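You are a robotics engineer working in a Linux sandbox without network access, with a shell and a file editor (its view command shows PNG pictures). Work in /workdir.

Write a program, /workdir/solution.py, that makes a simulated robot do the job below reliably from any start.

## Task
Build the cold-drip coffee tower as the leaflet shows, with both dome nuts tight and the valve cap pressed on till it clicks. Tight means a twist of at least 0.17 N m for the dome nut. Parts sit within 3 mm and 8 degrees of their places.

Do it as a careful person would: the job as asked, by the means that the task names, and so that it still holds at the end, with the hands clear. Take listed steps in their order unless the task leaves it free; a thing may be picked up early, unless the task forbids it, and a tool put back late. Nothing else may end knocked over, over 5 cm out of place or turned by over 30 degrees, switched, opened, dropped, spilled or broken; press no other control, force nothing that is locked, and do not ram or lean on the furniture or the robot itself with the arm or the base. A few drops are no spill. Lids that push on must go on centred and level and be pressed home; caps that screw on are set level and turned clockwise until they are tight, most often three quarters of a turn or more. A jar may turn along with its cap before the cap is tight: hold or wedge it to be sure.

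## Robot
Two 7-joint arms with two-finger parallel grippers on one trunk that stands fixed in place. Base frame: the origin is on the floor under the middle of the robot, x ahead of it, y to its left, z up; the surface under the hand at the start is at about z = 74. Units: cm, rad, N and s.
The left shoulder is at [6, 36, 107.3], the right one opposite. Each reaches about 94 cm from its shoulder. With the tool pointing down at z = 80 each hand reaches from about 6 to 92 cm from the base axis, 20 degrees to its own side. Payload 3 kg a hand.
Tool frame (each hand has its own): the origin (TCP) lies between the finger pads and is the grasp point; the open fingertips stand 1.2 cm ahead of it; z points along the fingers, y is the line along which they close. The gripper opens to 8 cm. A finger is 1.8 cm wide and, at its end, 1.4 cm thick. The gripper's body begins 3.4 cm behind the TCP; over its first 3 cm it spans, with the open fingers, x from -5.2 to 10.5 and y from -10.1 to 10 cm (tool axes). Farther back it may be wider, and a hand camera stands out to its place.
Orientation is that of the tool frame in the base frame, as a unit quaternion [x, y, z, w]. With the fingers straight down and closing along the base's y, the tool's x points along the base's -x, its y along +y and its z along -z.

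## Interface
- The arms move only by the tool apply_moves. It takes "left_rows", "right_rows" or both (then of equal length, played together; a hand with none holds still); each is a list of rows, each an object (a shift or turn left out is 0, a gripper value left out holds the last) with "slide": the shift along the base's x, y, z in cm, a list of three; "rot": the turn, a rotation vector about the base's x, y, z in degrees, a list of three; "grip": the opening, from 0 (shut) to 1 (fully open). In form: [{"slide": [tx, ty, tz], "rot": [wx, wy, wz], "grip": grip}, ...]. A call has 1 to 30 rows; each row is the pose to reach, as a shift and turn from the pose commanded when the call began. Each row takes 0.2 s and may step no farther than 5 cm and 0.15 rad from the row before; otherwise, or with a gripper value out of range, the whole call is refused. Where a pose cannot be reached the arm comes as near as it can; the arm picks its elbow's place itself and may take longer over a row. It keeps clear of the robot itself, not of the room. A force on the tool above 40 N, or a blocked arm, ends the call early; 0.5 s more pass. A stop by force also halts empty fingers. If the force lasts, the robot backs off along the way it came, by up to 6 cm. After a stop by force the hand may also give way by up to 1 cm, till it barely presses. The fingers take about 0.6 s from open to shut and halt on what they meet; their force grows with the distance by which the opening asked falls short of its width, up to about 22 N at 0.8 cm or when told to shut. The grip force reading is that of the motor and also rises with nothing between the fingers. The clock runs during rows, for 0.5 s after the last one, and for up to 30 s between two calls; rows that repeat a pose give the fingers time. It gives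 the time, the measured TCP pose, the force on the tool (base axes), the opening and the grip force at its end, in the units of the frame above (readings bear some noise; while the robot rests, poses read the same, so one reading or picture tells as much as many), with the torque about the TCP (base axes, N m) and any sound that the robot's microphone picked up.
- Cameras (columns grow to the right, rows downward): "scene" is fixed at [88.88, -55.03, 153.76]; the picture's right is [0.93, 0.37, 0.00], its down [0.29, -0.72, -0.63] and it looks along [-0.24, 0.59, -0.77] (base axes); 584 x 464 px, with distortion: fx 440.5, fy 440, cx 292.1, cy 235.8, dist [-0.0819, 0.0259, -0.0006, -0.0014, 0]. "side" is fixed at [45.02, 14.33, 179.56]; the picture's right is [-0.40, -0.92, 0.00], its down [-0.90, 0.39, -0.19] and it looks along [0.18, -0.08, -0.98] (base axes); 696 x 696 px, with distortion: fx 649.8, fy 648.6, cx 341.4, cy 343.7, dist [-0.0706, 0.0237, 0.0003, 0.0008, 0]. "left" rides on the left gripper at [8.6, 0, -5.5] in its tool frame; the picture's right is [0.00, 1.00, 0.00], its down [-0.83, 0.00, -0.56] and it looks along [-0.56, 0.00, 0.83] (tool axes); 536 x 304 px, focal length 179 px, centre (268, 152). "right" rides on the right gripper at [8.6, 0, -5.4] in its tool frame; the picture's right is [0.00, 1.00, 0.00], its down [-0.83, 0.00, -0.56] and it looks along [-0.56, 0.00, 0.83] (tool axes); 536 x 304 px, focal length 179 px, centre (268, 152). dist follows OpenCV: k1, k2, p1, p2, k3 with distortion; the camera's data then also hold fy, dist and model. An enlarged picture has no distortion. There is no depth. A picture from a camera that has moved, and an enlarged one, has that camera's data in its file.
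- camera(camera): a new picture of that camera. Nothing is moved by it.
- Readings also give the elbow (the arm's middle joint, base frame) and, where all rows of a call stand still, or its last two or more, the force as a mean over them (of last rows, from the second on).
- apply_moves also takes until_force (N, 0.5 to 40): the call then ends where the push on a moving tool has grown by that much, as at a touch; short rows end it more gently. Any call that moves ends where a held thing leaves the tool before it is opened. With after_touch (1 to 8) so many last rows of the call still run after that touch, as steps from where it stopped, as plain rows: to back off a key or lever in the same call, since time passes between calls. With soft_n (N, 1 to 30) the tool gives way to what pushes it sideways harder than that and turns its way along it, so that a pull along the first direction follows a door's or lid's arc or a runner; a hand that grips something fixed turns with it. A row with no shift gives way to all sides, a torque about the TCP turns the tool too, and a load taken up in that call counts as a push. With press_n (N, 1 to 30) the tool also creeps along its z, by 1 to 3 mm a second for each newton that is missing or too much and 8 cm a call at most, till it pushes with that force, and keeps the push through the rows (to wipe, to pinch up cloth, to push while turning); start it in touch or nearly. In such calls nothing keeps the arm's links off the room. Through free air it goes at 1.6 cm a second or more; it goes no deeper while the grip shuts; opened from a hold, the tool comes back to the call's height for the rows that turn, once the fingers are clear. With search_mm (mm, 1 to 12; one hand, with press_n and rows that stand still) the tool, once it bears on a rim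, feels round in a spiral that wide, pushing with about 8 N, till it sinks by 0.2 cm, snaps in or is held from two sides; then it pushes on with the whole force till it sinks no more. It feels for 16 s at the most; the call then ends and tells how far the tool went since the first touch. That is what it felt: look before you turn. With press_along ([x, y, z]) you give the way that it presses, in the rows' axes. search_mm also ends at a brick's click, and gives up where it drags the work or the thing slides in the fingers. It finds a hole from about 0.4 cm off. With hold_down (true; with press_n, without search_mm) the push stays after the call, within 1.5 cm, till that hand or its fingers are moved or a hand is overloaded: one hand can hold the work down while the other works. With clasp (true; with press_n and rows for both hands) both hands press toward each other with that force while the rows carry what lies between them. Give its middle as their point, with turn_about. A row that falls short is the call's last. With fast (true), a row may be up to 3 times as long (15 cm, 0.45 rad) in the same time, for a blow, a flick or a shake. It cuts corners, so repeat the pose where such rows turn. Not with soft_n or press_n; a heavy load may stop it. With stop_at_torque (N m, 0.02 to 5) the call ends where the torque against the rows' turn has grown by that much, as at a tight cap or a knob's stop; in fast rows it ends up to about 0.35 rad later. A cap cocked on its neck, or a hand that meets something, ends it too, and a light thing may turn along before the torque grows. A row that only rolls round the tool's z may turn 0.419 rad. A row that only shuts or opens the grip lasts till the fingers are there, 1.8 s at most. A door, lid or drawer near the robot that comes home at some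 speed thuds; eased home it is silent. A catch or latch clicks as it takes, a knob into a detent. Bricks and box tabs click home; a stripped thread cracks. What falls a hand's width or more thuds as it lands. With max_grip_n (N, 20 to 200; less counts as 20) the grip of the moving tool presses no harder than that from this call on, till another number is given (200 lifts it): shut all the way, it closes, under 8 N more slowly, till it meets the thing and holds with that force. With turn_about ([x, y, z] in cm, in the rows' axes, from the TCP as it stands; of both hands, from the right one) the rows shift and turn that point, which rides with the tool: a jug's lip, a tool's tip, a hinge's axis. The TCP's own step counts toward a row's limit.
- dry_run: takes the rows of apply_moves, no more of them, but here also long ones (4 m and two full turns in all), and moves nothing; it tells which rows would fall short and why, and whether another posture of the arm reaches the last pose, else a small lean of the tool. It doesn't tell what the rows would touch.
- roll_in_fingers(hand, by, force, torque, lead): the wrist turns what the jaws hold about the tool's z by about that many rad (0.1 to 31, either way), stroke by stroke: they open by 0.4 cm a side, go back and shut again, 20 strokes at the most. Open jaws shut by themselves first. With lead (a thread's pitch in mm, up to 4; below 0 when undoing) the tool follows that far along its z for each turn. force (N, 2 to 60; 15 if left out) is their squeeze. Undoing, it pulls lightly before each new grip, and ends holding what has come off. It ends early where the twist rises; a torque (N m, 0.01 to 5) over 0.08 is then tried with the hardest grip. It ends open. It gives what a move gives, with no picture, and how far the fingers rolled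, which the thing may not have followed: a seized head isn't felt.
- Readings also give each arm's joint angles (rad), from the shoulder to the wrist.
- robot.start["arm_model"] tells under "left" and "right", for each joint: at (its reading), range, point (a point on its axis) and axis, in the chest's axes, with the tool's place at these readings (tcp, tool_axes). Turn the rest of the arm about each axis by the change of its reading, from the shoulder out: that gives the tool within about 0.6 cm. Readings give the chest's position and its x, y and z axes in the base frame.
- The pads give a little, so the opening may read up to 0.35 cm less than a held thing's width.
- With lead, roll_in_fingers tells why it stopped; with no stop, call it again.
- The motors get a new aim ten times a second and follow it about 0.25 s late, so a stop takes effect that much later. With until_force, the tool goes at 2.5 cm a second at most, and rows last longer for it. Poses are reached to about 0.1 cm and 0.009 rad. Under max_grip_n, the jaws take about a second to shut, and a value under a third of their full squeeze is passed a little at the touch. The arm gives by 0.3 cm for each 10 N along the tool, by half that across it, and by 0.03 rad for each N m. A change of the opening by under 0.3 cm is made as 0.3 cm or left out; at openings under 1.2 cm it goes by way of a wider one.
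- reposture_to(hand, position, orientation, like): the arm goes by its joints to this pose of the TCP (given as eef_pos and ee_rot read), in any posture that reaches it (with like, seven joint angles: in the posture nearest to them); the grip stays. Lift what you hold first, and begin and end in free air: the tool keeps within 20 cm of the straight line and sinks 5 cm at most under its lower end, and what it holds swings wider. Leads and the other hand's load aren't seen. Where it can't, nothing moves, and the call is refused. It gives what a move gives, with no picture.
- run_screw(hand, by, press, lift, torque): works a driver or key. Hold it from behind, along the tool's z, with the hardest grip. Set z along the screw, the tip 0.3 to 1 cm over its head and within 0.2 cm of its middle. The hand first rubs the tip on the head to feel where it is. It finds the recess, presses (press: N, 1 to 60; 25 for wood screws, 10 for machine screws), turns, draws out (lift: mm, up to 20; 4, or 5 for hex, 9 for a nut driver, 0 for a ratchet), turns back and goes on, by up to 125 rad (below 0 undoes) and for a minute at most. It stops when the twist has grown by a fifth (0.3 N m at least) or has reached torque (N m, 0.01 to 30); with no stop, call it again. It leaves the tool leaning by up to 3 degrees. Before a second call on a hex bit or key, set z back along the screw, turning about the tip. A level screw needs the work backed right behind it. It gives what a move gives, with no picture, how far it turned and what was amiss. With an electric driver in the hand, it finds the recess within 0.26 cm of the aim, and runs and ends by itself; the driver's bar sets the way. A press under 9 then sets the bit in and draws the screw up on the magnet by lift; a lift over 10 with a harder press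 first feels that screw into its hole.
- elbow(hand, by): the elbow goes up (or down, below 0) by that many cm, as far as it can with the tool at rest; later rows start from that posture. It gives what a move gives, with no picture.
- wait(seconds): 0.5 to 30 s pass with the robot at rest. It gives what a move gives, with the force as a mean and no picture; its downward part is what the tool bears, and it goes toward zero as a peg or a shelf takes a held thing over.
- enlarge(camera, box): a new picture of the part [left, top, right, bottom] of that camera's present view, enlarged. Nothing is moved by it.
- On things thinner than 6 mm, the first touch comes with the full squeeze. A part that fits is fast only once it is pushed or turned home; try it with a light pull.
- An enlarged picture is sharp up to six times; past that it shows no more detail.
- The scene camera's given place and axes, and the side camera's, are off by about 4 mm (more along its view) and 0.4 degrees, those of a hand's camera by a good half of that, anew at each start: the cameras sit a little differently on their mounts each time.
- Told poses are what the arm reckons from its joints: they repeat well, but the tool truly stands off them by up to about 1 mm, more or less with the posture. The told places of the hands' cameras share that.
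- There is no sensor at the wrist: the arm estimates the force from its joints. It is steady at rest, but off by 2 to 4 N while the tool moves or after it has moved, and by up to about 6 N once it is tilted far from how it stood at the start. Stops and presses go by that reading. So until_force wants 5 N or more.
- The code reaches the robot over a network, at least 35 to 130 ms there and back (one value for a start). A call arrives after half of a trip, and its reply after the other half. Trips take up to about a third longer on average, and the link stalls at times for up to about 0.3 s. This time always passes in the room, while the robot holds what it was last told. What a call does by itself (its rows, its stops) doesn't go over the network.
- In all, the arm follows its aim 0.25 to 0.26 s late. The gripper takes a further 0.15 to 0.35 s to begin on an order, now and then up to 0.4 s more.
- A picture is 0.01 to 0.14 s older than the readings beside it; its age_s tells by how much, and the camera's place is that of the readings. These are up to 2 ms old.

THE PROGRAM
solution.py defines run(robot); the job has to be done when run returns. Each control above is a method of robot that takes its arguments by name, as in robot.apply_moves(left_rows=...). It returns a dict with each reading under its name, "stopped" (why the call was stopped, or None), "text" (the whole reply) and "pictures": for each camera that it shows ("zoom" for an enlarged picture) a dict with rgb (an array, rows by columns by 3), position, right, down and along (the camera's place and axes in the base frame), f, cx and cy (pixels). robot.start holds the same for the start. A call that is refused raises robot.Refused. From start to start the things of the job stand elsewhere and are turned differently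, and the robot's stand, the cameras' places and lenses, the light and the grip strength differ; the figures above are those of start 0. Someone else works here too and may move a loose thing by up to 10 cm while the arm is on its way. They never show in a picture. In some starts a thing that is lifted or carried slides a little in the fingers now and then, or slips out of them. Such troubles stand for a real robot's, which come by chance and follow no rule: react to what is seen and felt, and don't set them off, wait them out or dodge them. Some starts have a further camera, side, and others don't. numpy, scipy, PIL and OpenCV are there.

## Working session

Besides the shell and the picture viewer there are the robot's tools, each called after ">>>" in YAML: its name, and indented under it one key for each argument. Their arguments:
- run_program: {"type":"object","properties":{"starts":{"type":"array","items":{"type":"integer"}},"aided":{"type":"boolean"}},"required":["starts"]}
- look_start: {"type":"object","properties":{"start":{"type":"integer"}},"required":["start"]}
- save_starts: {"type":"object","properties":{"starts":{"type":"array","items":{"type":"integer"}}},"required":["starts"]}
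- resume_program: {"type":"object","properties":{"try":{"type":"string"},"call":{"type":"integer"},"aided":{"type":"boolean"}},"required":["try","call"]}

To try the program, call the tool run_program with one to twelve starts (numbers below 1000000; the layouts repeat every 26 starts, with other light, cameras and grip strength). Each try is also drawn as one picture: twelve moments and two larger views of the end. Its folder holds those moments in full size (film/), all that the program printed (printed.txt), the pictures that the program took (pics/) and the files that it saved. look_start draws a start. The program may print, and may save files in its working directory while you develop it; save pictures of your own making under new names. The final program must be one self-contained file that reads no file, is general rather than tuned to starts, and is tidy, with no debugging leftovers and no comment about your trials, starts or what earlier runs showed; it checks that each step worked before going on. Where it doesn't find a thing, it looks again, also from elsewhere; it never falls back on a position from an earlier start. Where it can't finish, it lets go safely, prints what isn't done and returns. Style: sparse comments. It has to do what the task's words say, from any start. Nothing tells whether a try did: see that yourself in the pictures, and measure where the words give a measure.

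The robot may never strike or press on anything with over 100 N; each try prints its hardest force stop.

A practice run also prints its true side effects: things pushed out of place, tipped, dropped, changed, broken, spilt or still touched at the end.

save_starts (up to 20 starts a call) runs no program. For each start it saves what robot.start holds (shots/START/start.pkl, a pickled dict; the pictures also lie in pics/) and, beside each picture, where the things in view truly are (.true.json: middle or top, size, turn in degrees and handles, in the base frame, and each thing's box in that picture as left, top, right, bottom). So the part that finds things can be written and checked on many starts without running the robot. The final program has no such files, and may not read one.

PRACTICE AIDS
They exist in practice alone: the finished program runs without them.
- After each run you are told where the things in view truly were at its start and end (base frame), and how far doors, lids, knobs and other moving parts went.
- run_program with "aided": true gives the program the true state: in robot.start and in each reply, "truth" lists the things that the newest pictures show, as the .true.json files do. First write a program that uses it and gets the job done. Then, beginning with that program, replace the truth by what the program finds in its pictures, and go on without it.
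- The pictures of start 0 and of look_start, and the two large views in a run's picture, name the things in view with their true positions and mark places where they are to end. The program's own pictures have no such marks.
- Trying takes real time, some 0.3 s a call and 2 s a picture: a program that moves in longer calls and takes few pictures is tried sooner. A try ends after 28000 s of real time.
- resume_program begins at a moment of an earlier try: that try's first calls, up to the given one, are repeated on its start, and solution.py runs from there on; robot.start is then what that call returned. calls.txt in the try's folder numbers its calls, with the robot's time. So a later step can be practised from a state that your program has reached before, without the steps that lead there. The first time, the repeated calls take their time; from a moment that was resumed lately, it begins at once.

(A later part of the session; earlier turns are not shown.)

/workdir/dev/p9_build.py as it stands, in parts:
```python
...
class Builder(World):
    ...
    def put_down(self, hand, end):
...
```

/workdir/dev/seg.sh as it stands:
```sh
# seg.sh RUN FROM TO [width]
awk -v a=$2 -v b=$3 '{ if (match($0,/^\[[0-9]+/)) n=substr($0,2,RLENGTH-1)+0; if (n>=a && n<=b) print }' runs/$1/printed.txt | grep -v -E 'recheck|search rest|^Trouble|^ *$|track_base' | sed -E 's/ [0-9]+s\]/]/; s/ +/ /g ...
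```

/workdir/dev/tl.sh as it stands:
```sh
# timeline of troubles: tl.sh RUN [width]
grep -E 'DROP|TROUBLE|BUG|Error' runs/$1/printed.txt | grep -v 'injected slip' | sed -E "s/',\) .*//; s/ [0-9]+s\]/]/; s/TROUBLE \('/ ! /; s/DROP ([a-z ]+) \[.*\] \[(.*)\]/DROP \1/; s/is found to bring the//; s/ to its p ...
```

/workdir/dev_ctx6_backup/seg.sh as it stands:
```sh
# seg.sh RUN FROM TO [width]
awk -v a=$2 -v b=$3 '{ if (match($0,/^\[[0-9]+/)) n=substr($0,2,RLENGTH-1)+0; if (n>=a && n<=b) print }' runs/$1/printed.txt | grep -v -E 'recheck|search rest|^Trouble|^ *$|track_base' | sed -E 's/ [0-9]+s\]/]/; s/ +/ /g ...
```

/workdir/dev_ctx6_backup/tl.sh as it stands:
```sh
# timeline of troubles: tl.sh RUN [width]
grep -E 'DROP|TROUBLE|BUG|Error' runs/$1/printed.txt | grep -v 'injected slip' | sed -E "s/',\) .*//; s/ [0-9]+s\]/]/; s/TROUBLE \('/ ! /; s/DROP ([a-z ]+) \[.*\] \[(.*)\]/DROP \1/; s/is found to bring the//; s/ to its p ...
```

View /workdir/v/a.png

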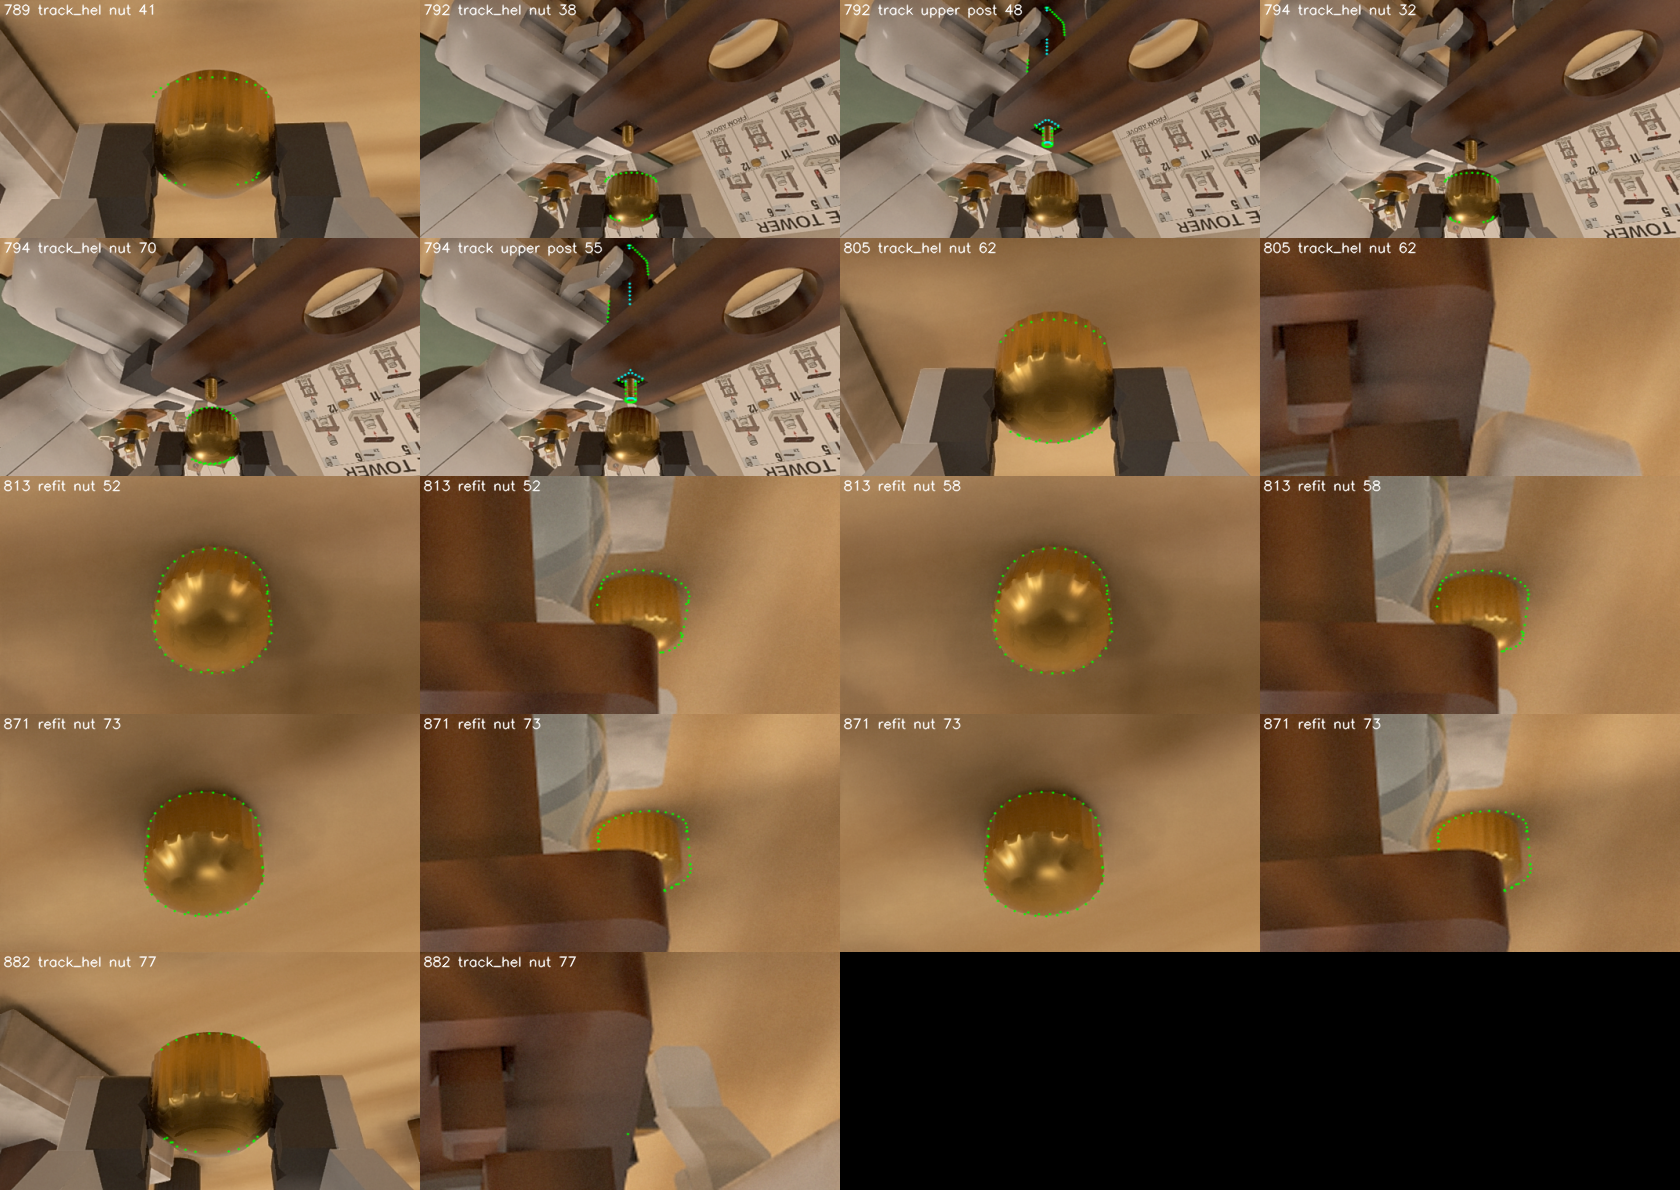

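```bash
cd /workdir
cat dev/p2_parts.py dev/p4_find.py
```

```text
# ---------------------------------------------------------------- the kit

POST_X = 6.8
NOZZLE = (disc(0.35, 0, 0.8, 'brass', 'o'), disc(1.35, 1.15, 2.6, 'brass', 'bs'))
SHAPES = {
    'base': (block(9.5, 5, 0.08, 2.8, 'white', holes=(disc(3.05, 2.3, 2.8, '', 't'),)),
             block(0.5, 0.5, 2.8, 4.2, 'brass', x=POST_X), block(0.5, 0.5, 2.8, 4.2, 'brass', x=-POST_X)),
    'flask': (disc(2.9, 0.1, 5.6, 'glass', 'bs'), disc(2.92, 4.4, 4.9, 'green', 'tb'),
              disc(2.35, 5.6, 7.8, 'glass', 't')),
    'funnel': (disc(1.95, 0, 0.2, 'white', '', holes=(disc(0.45, 0, 0.2, '', 't'),)),
               disc(2.6, 0.85, 1.62, 'white', 'o', holes=(disc(2.3, 0.85, 1.62, '', ''),))),
    'lower post': (block(1, 1, 0.08, 11.0, 'dark'), block(0.5, 0.5, 11.0, 13.7, 'dark', 'ts')),
    'shelf': (block(8.5, 2.8, 0, 1.2, 'dark', r=0.9, holes=(
        disc(1.46, 0, 1.2, ''), block(0.62, 0.62, 0, 1.2, '', x=POST_X), block(0.62, 0.62, 0, 1.2, '', x=-POST_X))),),
    'glass': NOZZLE + (disc(2.6, 2.6, 8.4, 'glass'), disc(2.62, 6.95, 7.4, 'red', 'tb')),
    'filter': (disc(2.2, 0, 0.6, 'grain', 'o'), disc(0.3, 0.6, 3.1, 'white', ''), disc(0.68, 3.1, 4.42, 'black', 'o')),
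    'sieve': (disc(2.2, 0, 0.6, 'white', ''), disc(2.75, 0.6, 1.46, 'white', holes=(disc(2.45, 0.8, 1.46, '', 't'),))),
    'upper post': (block(1, 1, 0.08, 10.0, 'dark'), block(0.5, 0.5, 10.0, 11.0, 'dark', 'ts'),
                   disc(0.25, 11.0, 12.2, 'brass', 'ts')),
    'nut': (disc(1.22, 0.04, 1.33, 'brass', 'o'), disc(0.9, 1.33, 1.55, 'brass', 'o'), disc(0.4, 1.55, 1.8, 'brass', '')),
    'tank': NOZZLE + (disc(2.9, 2.6, 9.6, 'glass'), disc(2.92, 8.0, 8.5, 'blue', 'tb')),
    'needle': (disc(0.4, 0.6, 5.8, 'brass', 's'), disc(0.6, 5.9, 10.5, 'brass', 'o'),
               disc(0.45, 10.5, 10.8, 'brass', 't'), disc(0.15, 0, 0.6, 'brass', '')),
    'lid': (disc(2.52, 0, 0.7, 'dark', 'o', holes=(disc(0.68, 0, 0.7, '', ''),)),
            disc(2.9, 0.7, 1.6, 'dark', holes=(disc(0.68, 0.7, 1.6, '', 't'),))),
    'cap': (disc(1.2, 0, 1.8, 'black'),),
    'holder': (block(8.5, 3.5, 0, 3.5, 'oak', holes=(disc(1.45, 0, 3.5, '', 't', x=4.6),
                                                     disc(1.45, 0, 3.5, '', 't', x=-4.6))),),
    'rest': (block(0.5, 7.85, 0, 1.4, 'oak', x=4.1), block(0.5, 7.85, 0, 1.4, 'oak', x=-4.1),
             block(3.6, 0.8, 0, 0.6, 'oak')),
    'rack': (block(11.3, 3.2, 0, 1.0, 'oak'), block(2.1, 3.2, 1.0, 3.5, 'oak', x=9.2),
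             *(block(0.5, 0.5, 1.0, 2.4, '', '', x=x) for x in (-9.2, -4.6, 0.0, 4.6))),
    'leaflet': (block(14.85, 21, 0, 0.1, 'white', 't'), block(9, 19, -12, -0.2, '', '')),
}
RACKED = (('lower post', -9.2, 1.0), ('lower post', -4.6, 1.0), ('upper post', 0.0, 1.0),
          ('upper post', 4.6, 1.0), ('needle', 9.3, 0.4))
SHAPES['full rack'] = SHAPES['rack'][:2] + tuple(replace(s, x=x, z0=max(s.z0 + z, 1.0), z1=s.z1 + z + 0.1)
                                                 for kind, x, z in RACKED for s in SHAPES[kind])
ROUND = ('flask', 'funnel', 'glass', 'filter', 'sieve', 'nut', 'tank', 'needle', 'lid', 'cap')
VESSELS = ('glass', 'tank')
RINGS = ('green', 'blue', 'red')


@dataclass(frozen=True)
class Grip:
    """How a part is held, how far it goes into its seat, and how far above that it is let go."""
    width: float
    heights: tuple
    depth: float
    gap: float = 1.6
    offsets: tuple = (0,)
    drop: float = 0.0
    stand: float = 0.0


GRIPS = {
    'flask': Grip(5.8, (5.0, 5.6, 3.5), 1.2), 'funnel': Grip(5.2, (1.6, 1.9), 0.8),
    'lower post': Grip(2.0, (10.6, 8.0), 1.5, 1.0), 'shelf': Grip(5.6, (1.45, 1.7, 2.0), 2.7, 0.9, (0, 3, -3, 6, -6)),
    'glass': Grip(5.2, (6.8, 7.6, 3.8), 2.6), 'filter': Grip(1.36, (4.7, 5.0), 3.4, 0.9, drop=2.1),
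    'sieve': Grip(5.5, (1.55, 1.85), 0.6), 'upper post': Grip(2.0, (9.5, 7.0), 1.5, 1.0),
    'nut': Grip(2.5, (1.62, 1.78), 1.0, 1.2, stand=0.65), 'tank': Grip(5.8, (8.0, 8.8, 3.8), 2.6),
    'needle': Grip(1.2, (10.2, 8.5), 8.4, 1.2), 'lid': Grip(5.8, (1.95, 2.15), 3.1),
    'cap': Grip(2.4, (1.45, 1.75), 1.0, stand=0.6),
}
# The leaflet's steps: each part with its place over the base, along it and above the table.
STEPS = (('flask', 0, 2.3), ('funnel', 0, 9.3), ('lower post', 1, 2.8), ('lower post', -1, 2.8),
         ('shelf', 0, 13.8), ('glass', 0, 12.4), ('filter', 0, 15.45), ('sieve', 0, 20.2),
         ('upper post', 1, 15.0), ('upper post', -1, 15.0), ('shelf', 0, 25.0), ('nut', 1, 26.2),
         ('nut', -1, 26.2), ('tank', 0, 23.6), ('needle', 0, 24.8), ('lid', 0, 32.5), ('cap', 0, 34.6))
# What each step's part is set on, counted from the base as 0.
PARENTS = ((0,), (1,), (0,), (0,), (3, 4), (5,), (6,), (6,), (5,), (5,), (9, 10), (9,), (10,), (11,), (14,),
           (15, 14), (15,))


def together(one, another, within=1.5):
    return np.linalg.norm(one.centre - another.centre) < within


class Body:
    """A thing with its pose, and the pose from which it was last picked up. Its worth is the merit
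    that it had when it was found: 0 where it is known by touch, and infinite where it is in doubt."""

    def __init__(self, kind, T=None, solids=None):
        self.kind, self.T, self.origin, self.worth = kind, T, T, 0.95
        self.solids = solids or SHAPES[kind]
        self.height = max(s.z1 for s in self.solids)
        self.width = max(np.hypot(abs(s.x) + s.a - s.r, abs(s.y) + s.b - s.r) + s.r for s in self.solids)
        self.radius = np.hypot(self.width, self.height / 2)
        self.ringed = any(s.tone in RINGS for s in self.solids)

    def at(self, T):
        return Body(self.kind, T, self.solids)

    @property
    def centre(self):
        return self.T[:3, 3] + self.T[:3, 2] * self.height / 2

    @property
    def fair_share(self):
        """The least share of its edges that pictures bear out where the body truly is."""
        return 0.3 if any(s.tone in ('glass', 'grain') for s in self.solids) else 0.42

    def distance(self, points):
        local = (points - self.T[:3, 3]) @ self.T[:3, :3]
        return np.min([solid.distance(local) for solid in self.solids], 0)

    def skin(self):
        return np.vstack([carry(self.T, np.insert(s.rim(1.5)[0][::2 if s.r == s.a else 1], 2, z, 1))
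                          for s in self.solids for z in np.linspace(s.z0, s.z1, 2 + int((s.z1 - s.z0) / 2.5))])

    def hull(self, solid, step=2.0, grow=0.0):
        xy, normal = solid.rim(step)
        if not solid.r:
            xy, normal = np.array(list(product((1, -1), (1, -1)))), 0
            xy = xy * (solid.a + grow, solid.b + grow) + (solid.x, solid.y)
        return carry(self.T, [[*p, z] for p in xy + grow * normal for z in (solid.z0, solid.z1)])

    def hides(self, eye, points, grow=-0.04, end=1.0, glass=False):
        hit, middle = np.zeros(len(points), bool), self.centre - eye
        near = np.square(unit(points - eye) @ middle) > middle @ middle - (self.radius + 0.5) ** 2
        if near.any():
            back = inverse(self.T)
            for solid in self.solids:
                if glass or not solid.clear:
                    hit[near] |= solid.blocks(carry(back, eye), (points[near] - eye) @ self.T[:3, :3], grow, end)
        return hit

    def edges(self, eye, step):
        """The edges seen from the eye: points, outward directions, tones, and which lie on the outline."""
        local, found = carry(inverse(self.T), eye), []

        def add(s, points, along, middle):
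            out = unit(np.cross(along, points - local))
            out *= np.sign(np.sum(out * (points - middle), 1, keepdims=True) + 1e-9)
            found.append((points, out, np.full(len(points), s.tone, 'U5'), np.full(len(points), s.edges == 'o')))

        for s in self.solids + tuple(hole for s in self.solids for hole in s.holes):
            middle, (xy, normal) = np.array([s.x, s.y, (s.z0 + s.z1) / 2]), s.rim(step)
            for letter, z in (('t', s.z1), ('b', s.z0)):
                if letter in s.edges or s.edges == 'o':
                    add(s, np.c_[xy, np.full(len(xy), z)], np.c_[-normal[:, 1], normal[:, 0], 0 * xy[:, 0]], middle)
            if ('s' in s.edges or s.edges == 'o') and s.r in (0, s.a):
                feet = np.array(list(product((s.a, -s.a), (s.b, -s.b))))
                if s.r:
                    to = local[:2] - middle[:2]
                    phi = np.arctan2(to[1], to[0]) + np.array([1, -1]) * np.arccos(s.r / max(s.r, np.hypot(*to)))
                    feet = s.r * np.c_[np.cos(phi), np.sin(phi)]
                seen = (s.z1 - s.z0) * max(np.sin(np.radians(angle(local - middle, Z))), 0.2)
                zs = np.linspace(s.z0, s.z1, 2 * int(np.ceil(seen / step)) + 1)[1::2]
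                add(s, np.array([[x + s.x, y + s.y, z] for x, y in feet for z in zs]), Z, middle)
        points, out, tone, smooth = (np.concatenate(part) for part in zip(*found))
        points, out = carry(self.T, points), out @ self.T[:3, :3].T
        outline = ~self.hides(eye, points + 0.05 * out, 0, np.inf, glass=True)
        keep = (outline | ~smooth) & ~self.hides(eye, points)
        return points[keep], out[keep], tone[keep], outline[keep]


# ---------------------------------------------------------------- finding things

CELL = 0.4
WORKTOP = (34, 106, -56, 58)
# The ways in which things are first looked for: roll, pitch and height over the table.
UPRIGHT = ((0, 0, 0),)
VESSEL_RESTS = ((0, 0, 0.4), (0, 55, 0), (0, 90, 0))
POST_RESTS = ((0, 0, 0), (0, 0, 1.0), (0, 0, 2.8))
USUAL_RESTS = {'glass': VESSEL_RESTS, 'tank': VESSEL_RESTS, 'lower post': POST_RESTS, 'upper post': POST_RESTS,
               'leaflet': ((0, -60, 0),), 'shelf': ((0, 0, 0), (0, 0, 1.4), (0, 8, 0), (20, 0, 0))}
# The pitches at which round and long parts can lie on the bare table.
LYING = {'glass': (55, 90), 'tank': (55, 90), 'needle': (88,), 'filter': (0, 112), 'lower post': (0, 90), 'upper post': (0, 90)}
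# The least merit with which a thing counts as found, where that is not the usual.
FAIR_MERIT = {'shelf': 0.5, 'rest': 0.5, 'holder': 0.5, 'glass': 0.55, 'nut': 0.8, 'cap': 0.8}


class Stack:
    """What several views show on level planes over a part of the table: materials and edges,
    less those that were there from the start."""
    MARGIN = 80

    def __init__(self, survey, box):
        self.views, self.covers, self.cache = survey.views, [view.cover(survey.known) for view in survey.views], {}
        self.corner = np.array([box[0], box[2]], float)
        self.shape = int((box[1] - box[0]) / CELL), int((box[3] - box[2]) / CELL)
        self.before = survey.before and Stack(Survey(survey.before.views, survey.before.known + survey.known), box)

    def level(self, view, image, z, outside=0):
        plane = view.T[:3, :3].T @ np.array([CELL * Y, CELL * X, np.r_[self.corner, z] - view.eye]).T
        to_pixels = np.vstack([view.f * plane[:2] + np.outer(view.centre, plane[2]), plane[2]])
        return cv2.warpPerspective(image, to_pixels, self.shape[::-1], borderValue=outside,
                                   flags=cv2.WARP_INVERSE_MAP | cv2.INTER_LINEAR)

    def layer(self, tone, z):
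        if (tone, z) not in self.cache:
            total, count = 0, np.zeros(self.shape, np.float32)
            for view, cover in zip(self.views, self.covers):
                seen = cv2.erode(np.uint8(self.level(view, cover, z, 999) < z - 0.1), None)
                if tone == 'edge':
                    down, across = np.gradient(self.level(view, view.smooth(2.0), z) / LEVELS, axis=(0, 1))
                    value = np.sum(np.square(down + 1j * across), 2)
                    value /= np.abs(value) + 0.07 ** 2
                else:
                    value = self.level(view, view.tone(tone), z) / np.float32(255)
                total, count = total + value * seen, count + seen
            self.cache[tone, z] = np.pad(total / np.maximum(count, 1.2), self.MARGIN)
            if self.before:
                self.cache[tone, z] -= self.before.layer(tone, z)
                self.before.cache.clear()
        return self.cache[tone, z]

    def match(self, T, marks):
        """For every shift over the table, how well all that marks a thing shows."""
        total = 0
        for tone, share, points, weights in marks:
            if tone == 'edge':
                weights = np.square(weights @ T[:2, :3].T @ (1, -1j)) / len(weights)
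            score = 0
            for (x, y, z), weight in zip(carry(T, points).tolist(), weights.tolist()):
                i, j = self.MARGIN + round(x / CELL), self.MARGIN + round(y / CELL)
                score += weight * self.layer(tone, round(2 * z) / 2)[i:i + self.shape[0], j:j + self.shape[1]]
            total += share * np.sqrt(np.maximum(score.real, 0))
        return np.square(total / sum(mark[1] for mark in marks))


def marks_of(kind):
    """A thing's upper edges, and points just inside and outside it that should and should not have its colour."""
    marks = []
    for s in SHAPES[kind]:
        if s.tone and s.edges:
            share = np.sqrt((s.a + s.b) * max(s.z1 - s.z0, 2.0)).item()
            xy, normal = (part[::2 if s.r == s.a else 1] for part in s.rim(2.0))
            zs = np.arange(s.z1 - min(0.25, (s.z1 - s.z0) / 2), s.z0, -2.5)
            inset = 0.05 if s.tone in RINGS else min(0.45, 0.6 * s.a)
            points = np.array([[*p, z] for offset in (-inset, 0.8) for p in xy + offset * normal for z in zs])
            marks.append((s.tone, share, points, np.repeat([2, -2], len(points) // 2) / len(points)))
            if s.a > 2 and not s.clear:
                xy, normal = np.hstack([rim.rim(2.0) for rim in (s,) + s.holes])
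                marks.append(('edge', 2 * share, np.insert(xy, 2, s.z1, 1), np.insert(normal, 2, 0, 1)))
    total = sum(share for _, share, _, _ in marks)
    return [(tone, share / total, points, weights) for tone, share, points, weights in marks]


def marks_from_above(body):
    """The same for a thing in any pose, from the edges that it shows from above."""
    points, out, tones, outline = body.edges(body.centre + 99 * Z, 0.8)
    points, out, stride = carry(inverse(body.T), points), unit(out * (1, 1, 0)) @ body.T[:3, :3], len(points) // 40 + 1
    marks = [('edge', 1.0, points[::stride], out[::stride])]
    for tone in sorted(set(tones[outline]) - {''}):
        k = np.flatnonzero(outline & (tones == tone))[::stride]
        marks.append((tone, len(k) * stride / outline.sum(), np.vstack([points[k] + way * out[k] for way in (-0.4, 0.6)]),
                      np.repeat([1, -1], len(k)) / len(k)))
    return marks


def resting(kind, rest, yaw):
    """The thing at rest on the table, with its middle over the origin."""
    roll, pitch, lift = rest
    body = Body(kind, pose(R=spin(Z, yaw) @ spin(Y, pitch) @ spin(X, roll)))
    lowest = min(body.hull(s)[:, 2].min() for s in body.solids if s.tone)
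    return body.at(shifted(body.T, np.r_[-body.centre[:2], TABLE + lift - lowest]))


def fallen_rests(kind):
    """The ways in which a thing may lie after a fall: on the table, on other things or against them."""
    if kind == 'shelf':
        return list(product((0, 12, 25, 50, 90), (0, 8, -8, 17, -17), (0, 1.4, 2.8)))
    pitches = np.linspace(1, 179, 19 if Body(kind).height > 10 else 9)
    return list(product((0,), pitches, (0, 1.0, 2.0, 3.2)))


def candidates(kind, stack, fallen):
    found, long = [], Body(kind).height > 10
    for rest in fallen_rests(kind) if fallen else USUAL_RESTS.get(kind, UPRIGHT):
        if kind == 'leaflet':
            yaws = np.arange(-24, 25, 3)
        elif kind in ROUND:
            yaws = np.arange(0, 360, 8 if long else 15) if 5 < rest[1] < 175 else [0]
        else:
            yaws = np.arange(0, 360 if any(rest[:2]) or 'rack' in kind else 180, 6)
        level = resting(kind, rest, 0)
        poses, marks = pose(R=spin(Z, yaws)) @ level.T, marks_of(kind)
        if fallen and not level.solids[-1].clear:
            marks = marks_from_above(level) + (marks if long and rest[1] < 45 else [])
        scores = np.array([stack.match(T, marks) for T in poses])
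        best = scores.max(0)
        for i, j in np.argwhere((best == cv2.dilate(best, np.ones((9, 9)))) & (best > 0.06)):
            found.append((best[i, j], shifted(poses[scores[:, i, j].argmax()], [*stack.corner + CELL * np.array([i, j]), 0])))
    found.sort(key=lambda pair: -pair[0])
    chosen = []
    for score, T in found[:400]:
        near = [body for body in chosen if np.linalg.norm((body.centre - Body(kind, T).centre)[:2]) < 2.5]
        if score > 0.4 * found[0][0] and len(near) < 8 and len(chosen) < (40 if fallen else 7):
            chosen.append(Body(kind, T))
    return chosen


def freedom(body, rough=1.0):
    """The motions that a thing on the table may need, to come from a guess to its true pose."""
    along, square = body.T[:3, 2], body.kind not in ROUND
    tilt, level = angle(along, Z), unit(np.cross(along, Z) + 1e-6 * X)
    if body.kind == 'shelf':
        turns, rise = [5 * Z, 6 * body.T[:3, 0], 3 * body.T[:3, 1]], 0.6
    elif tilt < 0.01 or body.kind == 'leaflet':
        turns, rise = [(1.5 if 'post' in body.kind else 4) * Z] * square, 0.4 * (body.kind in VESSELS)
    else:
        turns, rise = [4 * level, 8 * Z if 20 < tilt < 160 else 4 * np.cross(level, along)] + [8 * along] * square, 0.3
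    return motions_at(body.centre, rough * np.array(turns), rough * np.array([0.5 * X, 0.5 * Y, rise * Z]))


def merit(body, views, others):
    """How well the pictures bear the body out, by its edges and its colours: about 1 where it truly is."""
    edges, colours, ring = [], [], [0.0]
    for view in views:
        scale = view.scale(body.centre)
        points, uv, normal, tones, outline = view.edges(body, others, 0.3)
        slopes = view.slopes(uv, normal, 8, 1.4 if scale > 25 else 0.9)
        edges += list(nearest_edges(slopes, np.zeros(len(uv)), np.full(len(uv), max(0.07 * scale, 1.0)))[1])
        for tone in set(tones) - {''}:
            if tone in RINGS:
                ring.append(np.mean(sample(view.tone(tone), (uv - 0.2 * scale * normal)[tones == tone])) / 255)
            else:
                inside, outside = (sample(view.tone(tone), uv + way * scale * normal) / 255 for way in (-0.3, 0.3))
                colours += list((inside - outside)[outline & (tones == tone)])
    if not colours:
        return 0.0
    seen = min(1.0, len(edges) / len(body.edges(views[0].eye, 0.3)[0]))
    ringed = min(1.0, 0.3 + 3 * max(ring)) if body.ringed else 1.0
    return seen * ringed * (np.mean(edges) + 0.7 * np.mean(colours))


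def grounded(body, others):
    """The pose of a tilted part, laid on the table where it nearly lies so and touches nothing else."""
    T, tilt = body.T, angle(body.T[:3, 2], Z)
    if body.kind == 'shelf':
        T = turned(T, spin(T[:3, 0], 180 * (tilt > 90)), body.centre)
    elif tilt > 0.01 and body.kind in GRIPS:
        pitch = min(LYING.get(body.kind, (0, 90, 180)), key=lambda pitch: abs(pitch - tilt))
        points = body.skin()
        if abs(pitch - tilt) < 14 and points[:, 2].min() < TABLE + 0.7 and all(
                other.distance(points).min() > 0.3 for other in others):
            T = turned(T, spin(unit(np.cross(Z, T[:3, 2])), pitch - tilt), body.centre)
            roll = np.degrees(np.arctan2(T[2, 1], T[2, 0])) * (pitch == 90 and body.kind not in ROUND)
            T = shifted(T @ pose(R=spin(Z, (roll + 45) % 90 - 45)), -Z)
    return shifted(T, max(TABLE - body.at(T).skin()[:, 2].min(), 0) * Z * (body.kind in GRIPS))


def nearest_views(body, views):
    return sorted((view for view in views if view.shows(view.project(body.centre), -20 * body.radius)),
                  key=lambda view: np.linalg.norm(view.eye - body.centre))[:4]


def refit(body, views, others, rough=1.0):
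    """Fits a thing on the table to the nearest views that show it, and gives its merit."""
    near = nearest_views(body, views)
    for reach in (0.5, 0.3):
        fit(body, near, others, freedom(body, rough), reach)
    worth = merit(body, [view for view in near if not view.slack.any()], others)
    body.T = grounded(body, others)
    return worth


def is_borne(body, others):
    """Whether the table and the other things could keep the body as it lies."""
    points = body.skin()
    gaps = np.min([points[:, 2] - TABLE] + [0.7 * other.distance(points) for other in others], 0)
    feet = np.float32(points[gaps < 0.35, :2])
    return len(feet) > 0 and gaps.min() > -0.4 and cv2.pointPolygonTest(cv2.convexHull(feet), body.centre[:2], True) > -1.2


def variants(body):
    """Poses that look much like this one."""
    along, level = body.T[:3, 2], unit(np.cross(body.T[:3, 2], Z) + 1e-6 * X)
    if body.kind == 'shelf':
        return [shifted(turned(body.T, spin(body.T[:3, 0], roll), body.centre), rise * Z)
                for roll in (0, 15, -15, 40, -40, 70, -70) for rise in (0, 1.2, -1.2)]
    if body.radius < 2:
        return [shifted(resting(body.kind, (0, pitch, 0), yaw).T, body.centre * (1, 1, 0) + lift * Z)
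                for lift in (0, max(body.centre[2] - TABLE - 1.1, 0)) for pitch, yaw in product((90,), range(0, 360, 30))]
    slides = (0, 0.1, -0.1, 0.2, -0.2) + (0.5, -0.5) * (body.kind == 'needle')
    return [shifted(turned(body.T, spin(level, flip) @ spin(along, roll), body.centre), slide * body.height * along)
            for flip, slide, roll in product((0, 180) if along[2] < 0.7 else (0,), slides,
                                             (0,) if body.kind in ROUND else (0, 30, -30))]


def tipped(T, leans):
    """An upright part's pose, and the same tipped to all sides by these angles, each with the number of sides."""
    return [turned(T, spin(spin(Z, way) @ X, lean), carry(T, 1.5 * Z))
            for lean, ways in ((0, 1),) + leans for way in np.arange(ways) * 360 / ways]


@dataclass
class Survey:
    """Views of the whole table with the things that are known in them, and the same from the start."""
    views: list
    known: list
    before: 'Survey' = None

    def shows(self, body):
        return merit(body, nearest_views(body, self.views), self.known)

    def judge(self, body):
        """Fits a guess and gives its merit, less where it is unlikely to lie so or is mimicked by the background."""
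        worth = refit(body, self.views, self.known)
        if any(other.distance(body.centre) < min(0.3, body.width - 0.9) for other in self.known):
            return 0.0
        if body.kind not in GRIPS or worth < 0.4:
            return worth
        on_rest = body.kind == 'shelf' and body.T[2, 2] > 0.9 and body.centre[2] < TABLE + 2.6
        worth -= 0.2 * (not on_rest and not is_borne(body, self.known)) + 0.12 * (body.T[2, 2] < -0.7)
        lengthwise = 2 * body.radius * body.T[:3, 0 if body.kind == 'shelf' else 2]
        if body.radius > 5 and abs(lengthwise[2]) < 5:
            worth -= max(0.3, *(self.shows(body.at(shifted(body.T, way * lengthwise))) for way in (1, -1))) - 0.3
        if self.before and not any(old.kind == body.kind and together(old, body, 2.0) for old in self.before.known):
            worth -= 1.5 * max(self.before.shows(body) - 0.25, 0)
        return worth

    def ranked(self, bodies, found=()):
        for body in bodies:
            body.worth = self.judge(body)
        return sorted([*found, *bodies], key=lambda body: -body.worth)

    def search(self, kind, box=WORKTOP, fallen=False):
        """Poses of a thing that is none of the known ones, the likeliest first, each with its merit as its worth."""
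        found = self.ranked(candidates(kind, Stack(self, box), fallen))
        for count in (3, 1) if fallen else (1,) * (kind in VESSELS):
            found = self.ranked([body.at(T) for body in found[:count] for T in variants(body)], found)
        return found

    def locate(self, lost):
        """Looks for a thing as things usually lie, where it was last, fallen near there, and fallen anywhere."""
        fair, boxes = FAIR_MERIT.get(lost.kind, 0.62), [(WORKTOP, 0.15)]
        found = [(body.worth, body) for body in replace(self, before=None).search(lost.kind)[:1]]
        if lost.T is not None:
            poses = [lost.T] + tipped(lost.origin, ((7, 6), (15, 12), (24, 18)) * (lost.height > 10))
            found += [(body.worth, body) for body in self.ranked([lost.at(T) for T in poses])]
            x, y = lost.centre[:2]
            boxes.insert(0, ((x - 18, x + 18, y - 18, y + 18), 0.45))
        for box, enough in boxes if lost.kind in GRIPS else ():
            if all(body.worth < fair + enough for _, body in found):
                found += [(body.worth - 0.1, body) for body in self.search(lost.kind, box, True)[:1]]
        return max((pair for pair in found if pair[1].worth > fair), key=lambda pair: pair[0], default=(0, None))[1]


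def clutter_map(views, known):
    """For each cell of the table, the distance to the nearest thing on it that is not known."""
    stack, inner = Stack(Survey(views, []), WORKTOP), slice(Stack.MARGIN, -Stack.MARGIN)
    cells = np.insert(stack.corner + CELL * np.moveaxis(np.indices(stack.shape), 0, -1), 2, TABLE + 0.5, -1)
    marked = (stack.layer('table', TABLE + 0.5) < 0.15) | (np.abs(stack.layer('edge', TABLE + 1.5)) > 0.55)
    marked = marked[inner, inner].copy()
    for body in known:
        if body.kind != 'shelf':
            marked &= body.distance(cells) > 1.5 + 0.25 * body.height
    marked = cv2.morphologyEx(np.uint8(marked), cv2.MORPH_OPEN, np.ones((2, 2)))
    return CELL * cv2.distanceTransform(1 - marked, cv2.DIST_L2, 3)
```

```bash
cd /workdir && for r in 54 56 57 59 61 62 67 70; do echo "== $r"; sh dev/tl.sh 025_start$r 90; grep -E 'ARM|NOT STANDING|BUG|felt to go|Not done' runs/025_start$r/printed.txt | cut -c1-120 | head -5; done
```

```text
== 54

== 56
[254]  ! stopped in row 5 (left hand): the held thing left the tool; the commanded pose is [320]  ! the glass is not seen in the fingers [321]  ! stopped in row 1 (left hand): the held thing left the tool; the commanded pose is [948]  ! stopped in row 6 (right hand): the held thing left the tool; the commanded pose i 
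== 57
[751]  ! stopped in row 5 (right hand): the held thing left the tool; the commanded pose i [822]  ! stopped in row 5 (right hand): the held thing left the tool; the commanded pose i [921]  ! stopped in row 5 (left hand): the held thing left the tool; the commanded pose is 
== 59

== 61
[830]  ! the lid does not go into its seat 
== 62

== 67
[732]  ! stopped in row 10 (left hand): the arm was blocked (forearm on something outside) [885]  ! the needle does not go into its seat 
== 70
[148]  ! the funnel is no longer where it was 
```

```bash
cd /workdir && sh dev/seg.sh 025_start67 700 900 210 | head -c 9000
```

```text
[703] stroke True 10 of 162 z 101.70 w 2.38 F [-1.1,1.9,-0.6] Tz -0.14 helper F [0.9,1.9,2.9] Tz 0.06
[707] stroke True 12 of 162 z 101.66 w 2.38 F [-1.2,-1.0,-1.0] Tz -0.07 helper F [1.0,2.6,2.8] Tz 0.0
[711] stroke True 14 of 161 z 101.67 w 2.38 F [2.2,1.5,-0.6] Tz 0.13 helper F [1.1,1.5,2.3] Tz 0.04
[715] stroke False 36 of 37 z 101.69 w 2.41 F [1.0,-1.1,-0.3] Tz 0.19 helper F [1.8,2.1,3.3] Tz -0.11
[724] inspect nut v2 share 0.76 moved [0.08 -0.06 0.06] turn [0.22 0.63 0. ] ERR [-0.06 -0.12 -0.02] tilt 0.7/0
[727] STEP 13 tank real 1353
[727] pick tank [65.56 -6.45 78.8 ] tilt 0 left cost 0.7 lean 0/0 hold [0. 0. 8.] to [46.88 -3.71 97.52]
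[730] refit tank v2 merit 1.26 share 0.55 moved [0.06 0.15 0. ] ERR [0.02 0.1 0. ] tilt 0.0/0
[732] apply_moves ['the left forearm leant on something,up to 45 N','hardest press of base,trunk or arm so far: 45 N','stopped in row 10 (left hand): the arm was blocked (forearm on something outside); the comm
[732] TROUBLE ('stopped in row 10 (left hand): the arm was blocked (forearm on something outside); the commanded pose is now the measured one',) do_step>set_on>pick>grasp>feel>play
[733] apply_moves ['the left forearm leant on something,up to 13 N','hardest press of base,trunk or arm so far: 45 N']
[734] apply_moves ['hardest press of base,trunk or arm so far: 45 N']
[735] apply_moves ['hardest press of base,trunk or arm so far: 45 N']
[736] apply_moves ['hardest press of base,trunk or arm so far: 45 N']
[747] apply_moves ['hardest press of base,trunk or arm so far: 45 N']
[758] apply_moves ['hardest press of base,trunk or arm so far: 45 N']
[769] apply_moves ['hardest press of base,trunk or arm so far: 45 N']
[780] apply_moves ['hardest press of base,trunk or arm so far: 45 N']
[781] apply_moves ['hardest press of base,trunk or arm so far: 45 N']
[782] reposture_to ['hardest press of base,trunk or arm so far: 45 N']
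[783] apply_moves ['hardest press of base,trunk or arm so far: 45 N']
[784] reposture_to ['hardest press of base,trunk or arm so far: 45 N']
[784] search tank [(1.1,[65.6,-6.4,78.8],0),(1.1,[65.6,-6.4,78.8],0)]
[784] awkward []
[784] STEP 13 tank real 1386
[784] pick tank [65.59 -6.45 78.8 ] tilt 0 right cost 0.8 lean 10/10 hold [0. 0. 8.] to [46.88 -3.71 97.52]
[785] apply_moves ['hardest press of base,trunk or arm so far: 45 N']
[787] refit tank v2 merit 1.02 share 0.50 moved [-0.01 0.02 0. ] ERR [-0.02 -0.03 0. ] tilt 0.0/0
[788] apply_moves ['hardest press of base,trunk or arm so far: 45 N']
[789] apply_moves ['hardest press of base,trunk or arm so far: 45 N']
[790] apply_moves ['hardest press of base,trunk or arm so far: 45 N']
[791] apply_moves ['hardest press of base,trunk or arm so far: 45 N']
[791] feel 10 met False left [-0.07 0.08 0. ] F [0.1,-0.2,1.8]
[792] apply_moves ['hardest press of base,trunk or arm so far: 45 N']
[793] apply_moves ['hardest press of base,trunk or arm so far: 45 N']
[794] apply_moves ['hardest press of base,trunk or arm so far: 45 N']
[795] apply_moves ['hardest press of base,trunk or arm so far: 45 N']
[796] apply_moves ['hardest press of base,trunk or arm so far: 45 N']
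[798] held tank shares [([40],40,8)] slid(tool) [-0.02 -0. 0.07] swung [-0. -0.45 -0. ] w 5.75 v2 ERR [-0.08 -0.09 -0.11] tilt 0.4/0
[799] apply_moves ['hardest press of base,trunk or arm so far: 45 N']
[800] apply_moves ['hardest press of base,trunk or arm so far: 45 N']
[803] held tank shares [([44],44,8)] slid(tool) [-0.06 -0. 0.07] swung [-0. -0.22 0. ] w 5.75 v2 ERR [-0.12 -0.03 -0.09] tilt 0.4/0
[803] track shelf v2 share 0.73 moved [0.05 0. 0. ] turn [0.01 -0.09 0.11] ERR [-0.01 -0.16 -0.08] tilt 0.6/0 yaw 0.4
[804] apply_moves ['hardest press of base,trunk or arm so far: 45 N']
[806] held tank shares [([48],48,8)] slid(tool) [0.01 -0. -0.05] swung [-0. 0.02 -0. ] w 5.75 v2 ERR [-0.14 0.02 -0.09] tilt 0.3/1
[806] track shelf v2 share 0.73 moved [0.03 0. 0. ] turn [-0.07 -0.19 0.02] ERR [0.02 -0.15 -0.08] tilt 0.4/0 yaw 0.4
[807] apply_moves ['hardest press of base,trunk or arm so far: 45 N']
[808] apply_moves ['hardest press of base,trunk or arm so far: 45 N']
[809] apply_moves ['hardest press of base,trunk or arm so far: 45 N']
[810] apply_moves ['hardest press of base,trunk or arm so far: 45 N',"stopped in row 14 (right hand): the force on the tool changed by as much as was asked; the commanded pose now lies on the row's line,as far 
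[810] feel 8 met True left [-0. 0.05 0.87] F [1.5,1.7,-2.1]
[811] apply_moves ['hardest press of base,trunk or arm so far: 45 N']
[812] apply_moves ['hardest press of base,trunk or arm so far: 45 N']
[814] inspect tank v2 share 0.58 moved [-0.03 -0.04 0.01] turn [0.07 0.61 0. ] ERR [0. -0.1 -0.07] tilt 0.6/0
[815] apply_moves ['hardest press of base,trunk or arm so far: 45 N']
[815] STEP 14 needle real 1410
[815] pick needle [74.77 -44.45 79.8 ] tilt 0 right cost 0.8 lean 0/0 hold [0. 0. 10.2] to [46.99 -3.87 98.72]
[816] apply_moves ['hardest press of base,trunk or arm so far: 45 N']
[817] apply_moves ['hardest press of base,trunk or arm so far: 45 N']
[818] apply_moves ['hardest press of base,trunk or arm so far: 45 N']
[819] apply_moves ['hardest press of base,trunk or arm so far: 45 N']
[821] refit needle v2 merit 1.31 share 0.64 moved [0.05 0.07 0. ] ERR [-0.08 0.01 0. ] tilt 0.0/0
[822] apply_moves ['hardest press of base,trunk or arm so far: 45 N']
[823] apply_moves ['hardest press of base,trunk or arm so far: 45 N']
[824] apply_moves ['hardest press of base,trunk or arm so far: 45 N']
[824] feel 10 met False left [0.05 0.04 0. ] F [0.0,-1.0,-0.9]
[825] apply_moves ['hardest press of base,trunk or arm so far: 45 N']
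[826] apply_moves ['hardest press of base,trunk or arm so far: 45 N']
[827] apply_moves ['hardest press of base,trunk or arm so far: 45 N']
[828] apply_moves ['hardest press of base,trunk or arm so far: 45 N']
[829] apply_moves ['hardest press of base,trunk or arm so far: 45 N']
[831] held needle shares [([55],55,8)] slid(tool) [-0.01 -0. -0.1 ] swung [0. -2.38 -0. ] w 1.12 v2 ERR [0.03 -0.18 0. ] tilt 2.4/1
[832] apply_moves ['hardest press of base,trunk or arm so far: 45 N']
[833] apply_moves ['hardest press of base,trunk or arm so far: 45 N']
[836] held needle shares [([17],36,8)] slid(tool) [-0.07 0. 1.2 ] swung [0. -8.8 -0. ] w 1.12 v2 ERR [0.98 -0.05 -1.17] tilt 8.8/2
[836] track tank v2 share 0.56 moved [-0.13 -0.02 0. ] turn [-0.31 -0.19 -0. ] ERR [-0.14 -0.12 -0.08] tilt 0.5/0
[837] apply_moves ['hardest press of base,trunk or arm so far: 45 N']
[839] held needle shares [([28],28,8),([28],28,134)] slid(tool) [0. 0. -0.05] swung [0. -0.45 0. ] w 1.12 v2 ERR [0.79 -0.03 -1.25] tilt 0.4/11
[839] track tank v2 share 0.48 moved [0.03 -0. -0. ] turn [-0.11 0.25 -0. ] ERR [-0.12 -0.12 -0.08] tilt 0.8/0
[840] apply_moves ['hardest press of base,trunk or arm so far: 45 N']
[841] apply_moves ['hardest press of base,trunk or arm so far: 45 N']
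[842] apply_moves ['hardest press of base,trunk or arm so far: 45 N']
[843] apply_moves ['hardest press of base,trunk or arm so far: 45 N',"stopped in row 30 (right hand): the force on the tool changed by as much as was asked; the commanded pose now lies on the row's line,as far 
[843] feel 8 met True left [0.12 0.03 1.44] F [1.4,0.4,-0.6]
[844] apply_moves ['the right tool went since the first touch: [0.11,0.0,-0.88]','hardest press of base,trunk or arm so far: 45 N','stopped in row 2 (right hand): it sank and bears again,or is held from two sid
[844] round moved [0.02 -0.03 -1.15] F [1.7,-1.6,1.3]
[845] apply_moves ['hardest press of base,trunk or arm so far: 45 N']
[847] held needle shares [([30],36,8)] slid(tool) [-0.26 0. 1.2 ] swung [0. -0.61 -0. ] w 1.12 v2 ERR [1.92 0.08 -2.85] tilt 0.4/26
[847] track tank v2 share 0.12 moved [-0.11 -0.03 -0. ] turn [-0.19 -0.07 0. ] ERR [1.87 0.25 -0.08] tilt 0.8/6
[848] apply_moves ['hardest press of base,trunk or arm so far: 45 N']
[849] apply_moves ['hardest press of base,trunk or arm so far: 45 N']
[850] apply_moves ['hardest press of base,trunk or arm so far: 45 N']
[851] apply_moves ['hardest press of base,trunk or arm so far: 45 N']
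[852] apply_moves ['hardest press of base,trunk or arm so far: 45 N']
[852] feel 8 met False left [-0.02 -0.01 -0.05] F [0.8,0.6,-1.1]
[853] apply_moves ['hardest press of base,trunk or arm so far: 45 N']
[855] held needle shares [([30],30,8),([30],40,134)] slid(tool) [-0.58 -0. -0.17] swung [-0. 7.62 -0. ] w 1.12 v2 ERR [1.58 0.07 -2.79] tilt 7.5/26
[855] track tank v2 share 0.11 moved [-0.07 -0.07 0. ] turn [0.38 -0.37 -0. ] ERR [1.91 0.21 -0.08] tilt 0.3/6
[856] apply_moves ['hardest press of base,trunk or arm so far: 45 N']
[857] apply_moves ['hardest press of base,trunk or arm so far: 45 N']
[858] apply_moves ['hardest press of base,trunk or arm so far: 45 N']
[859] apply_moves ['hardest press of base,trunk or arm so far: 45 N']
[860] apply_moves ['hardest press of base,trunk or arm so far: 45 N']
[860] feel 8 met False left [-0.03 0. -0.02] F [1.3,-0.6,-0.3]
[861] apply_moves ['hardest press of bas
```

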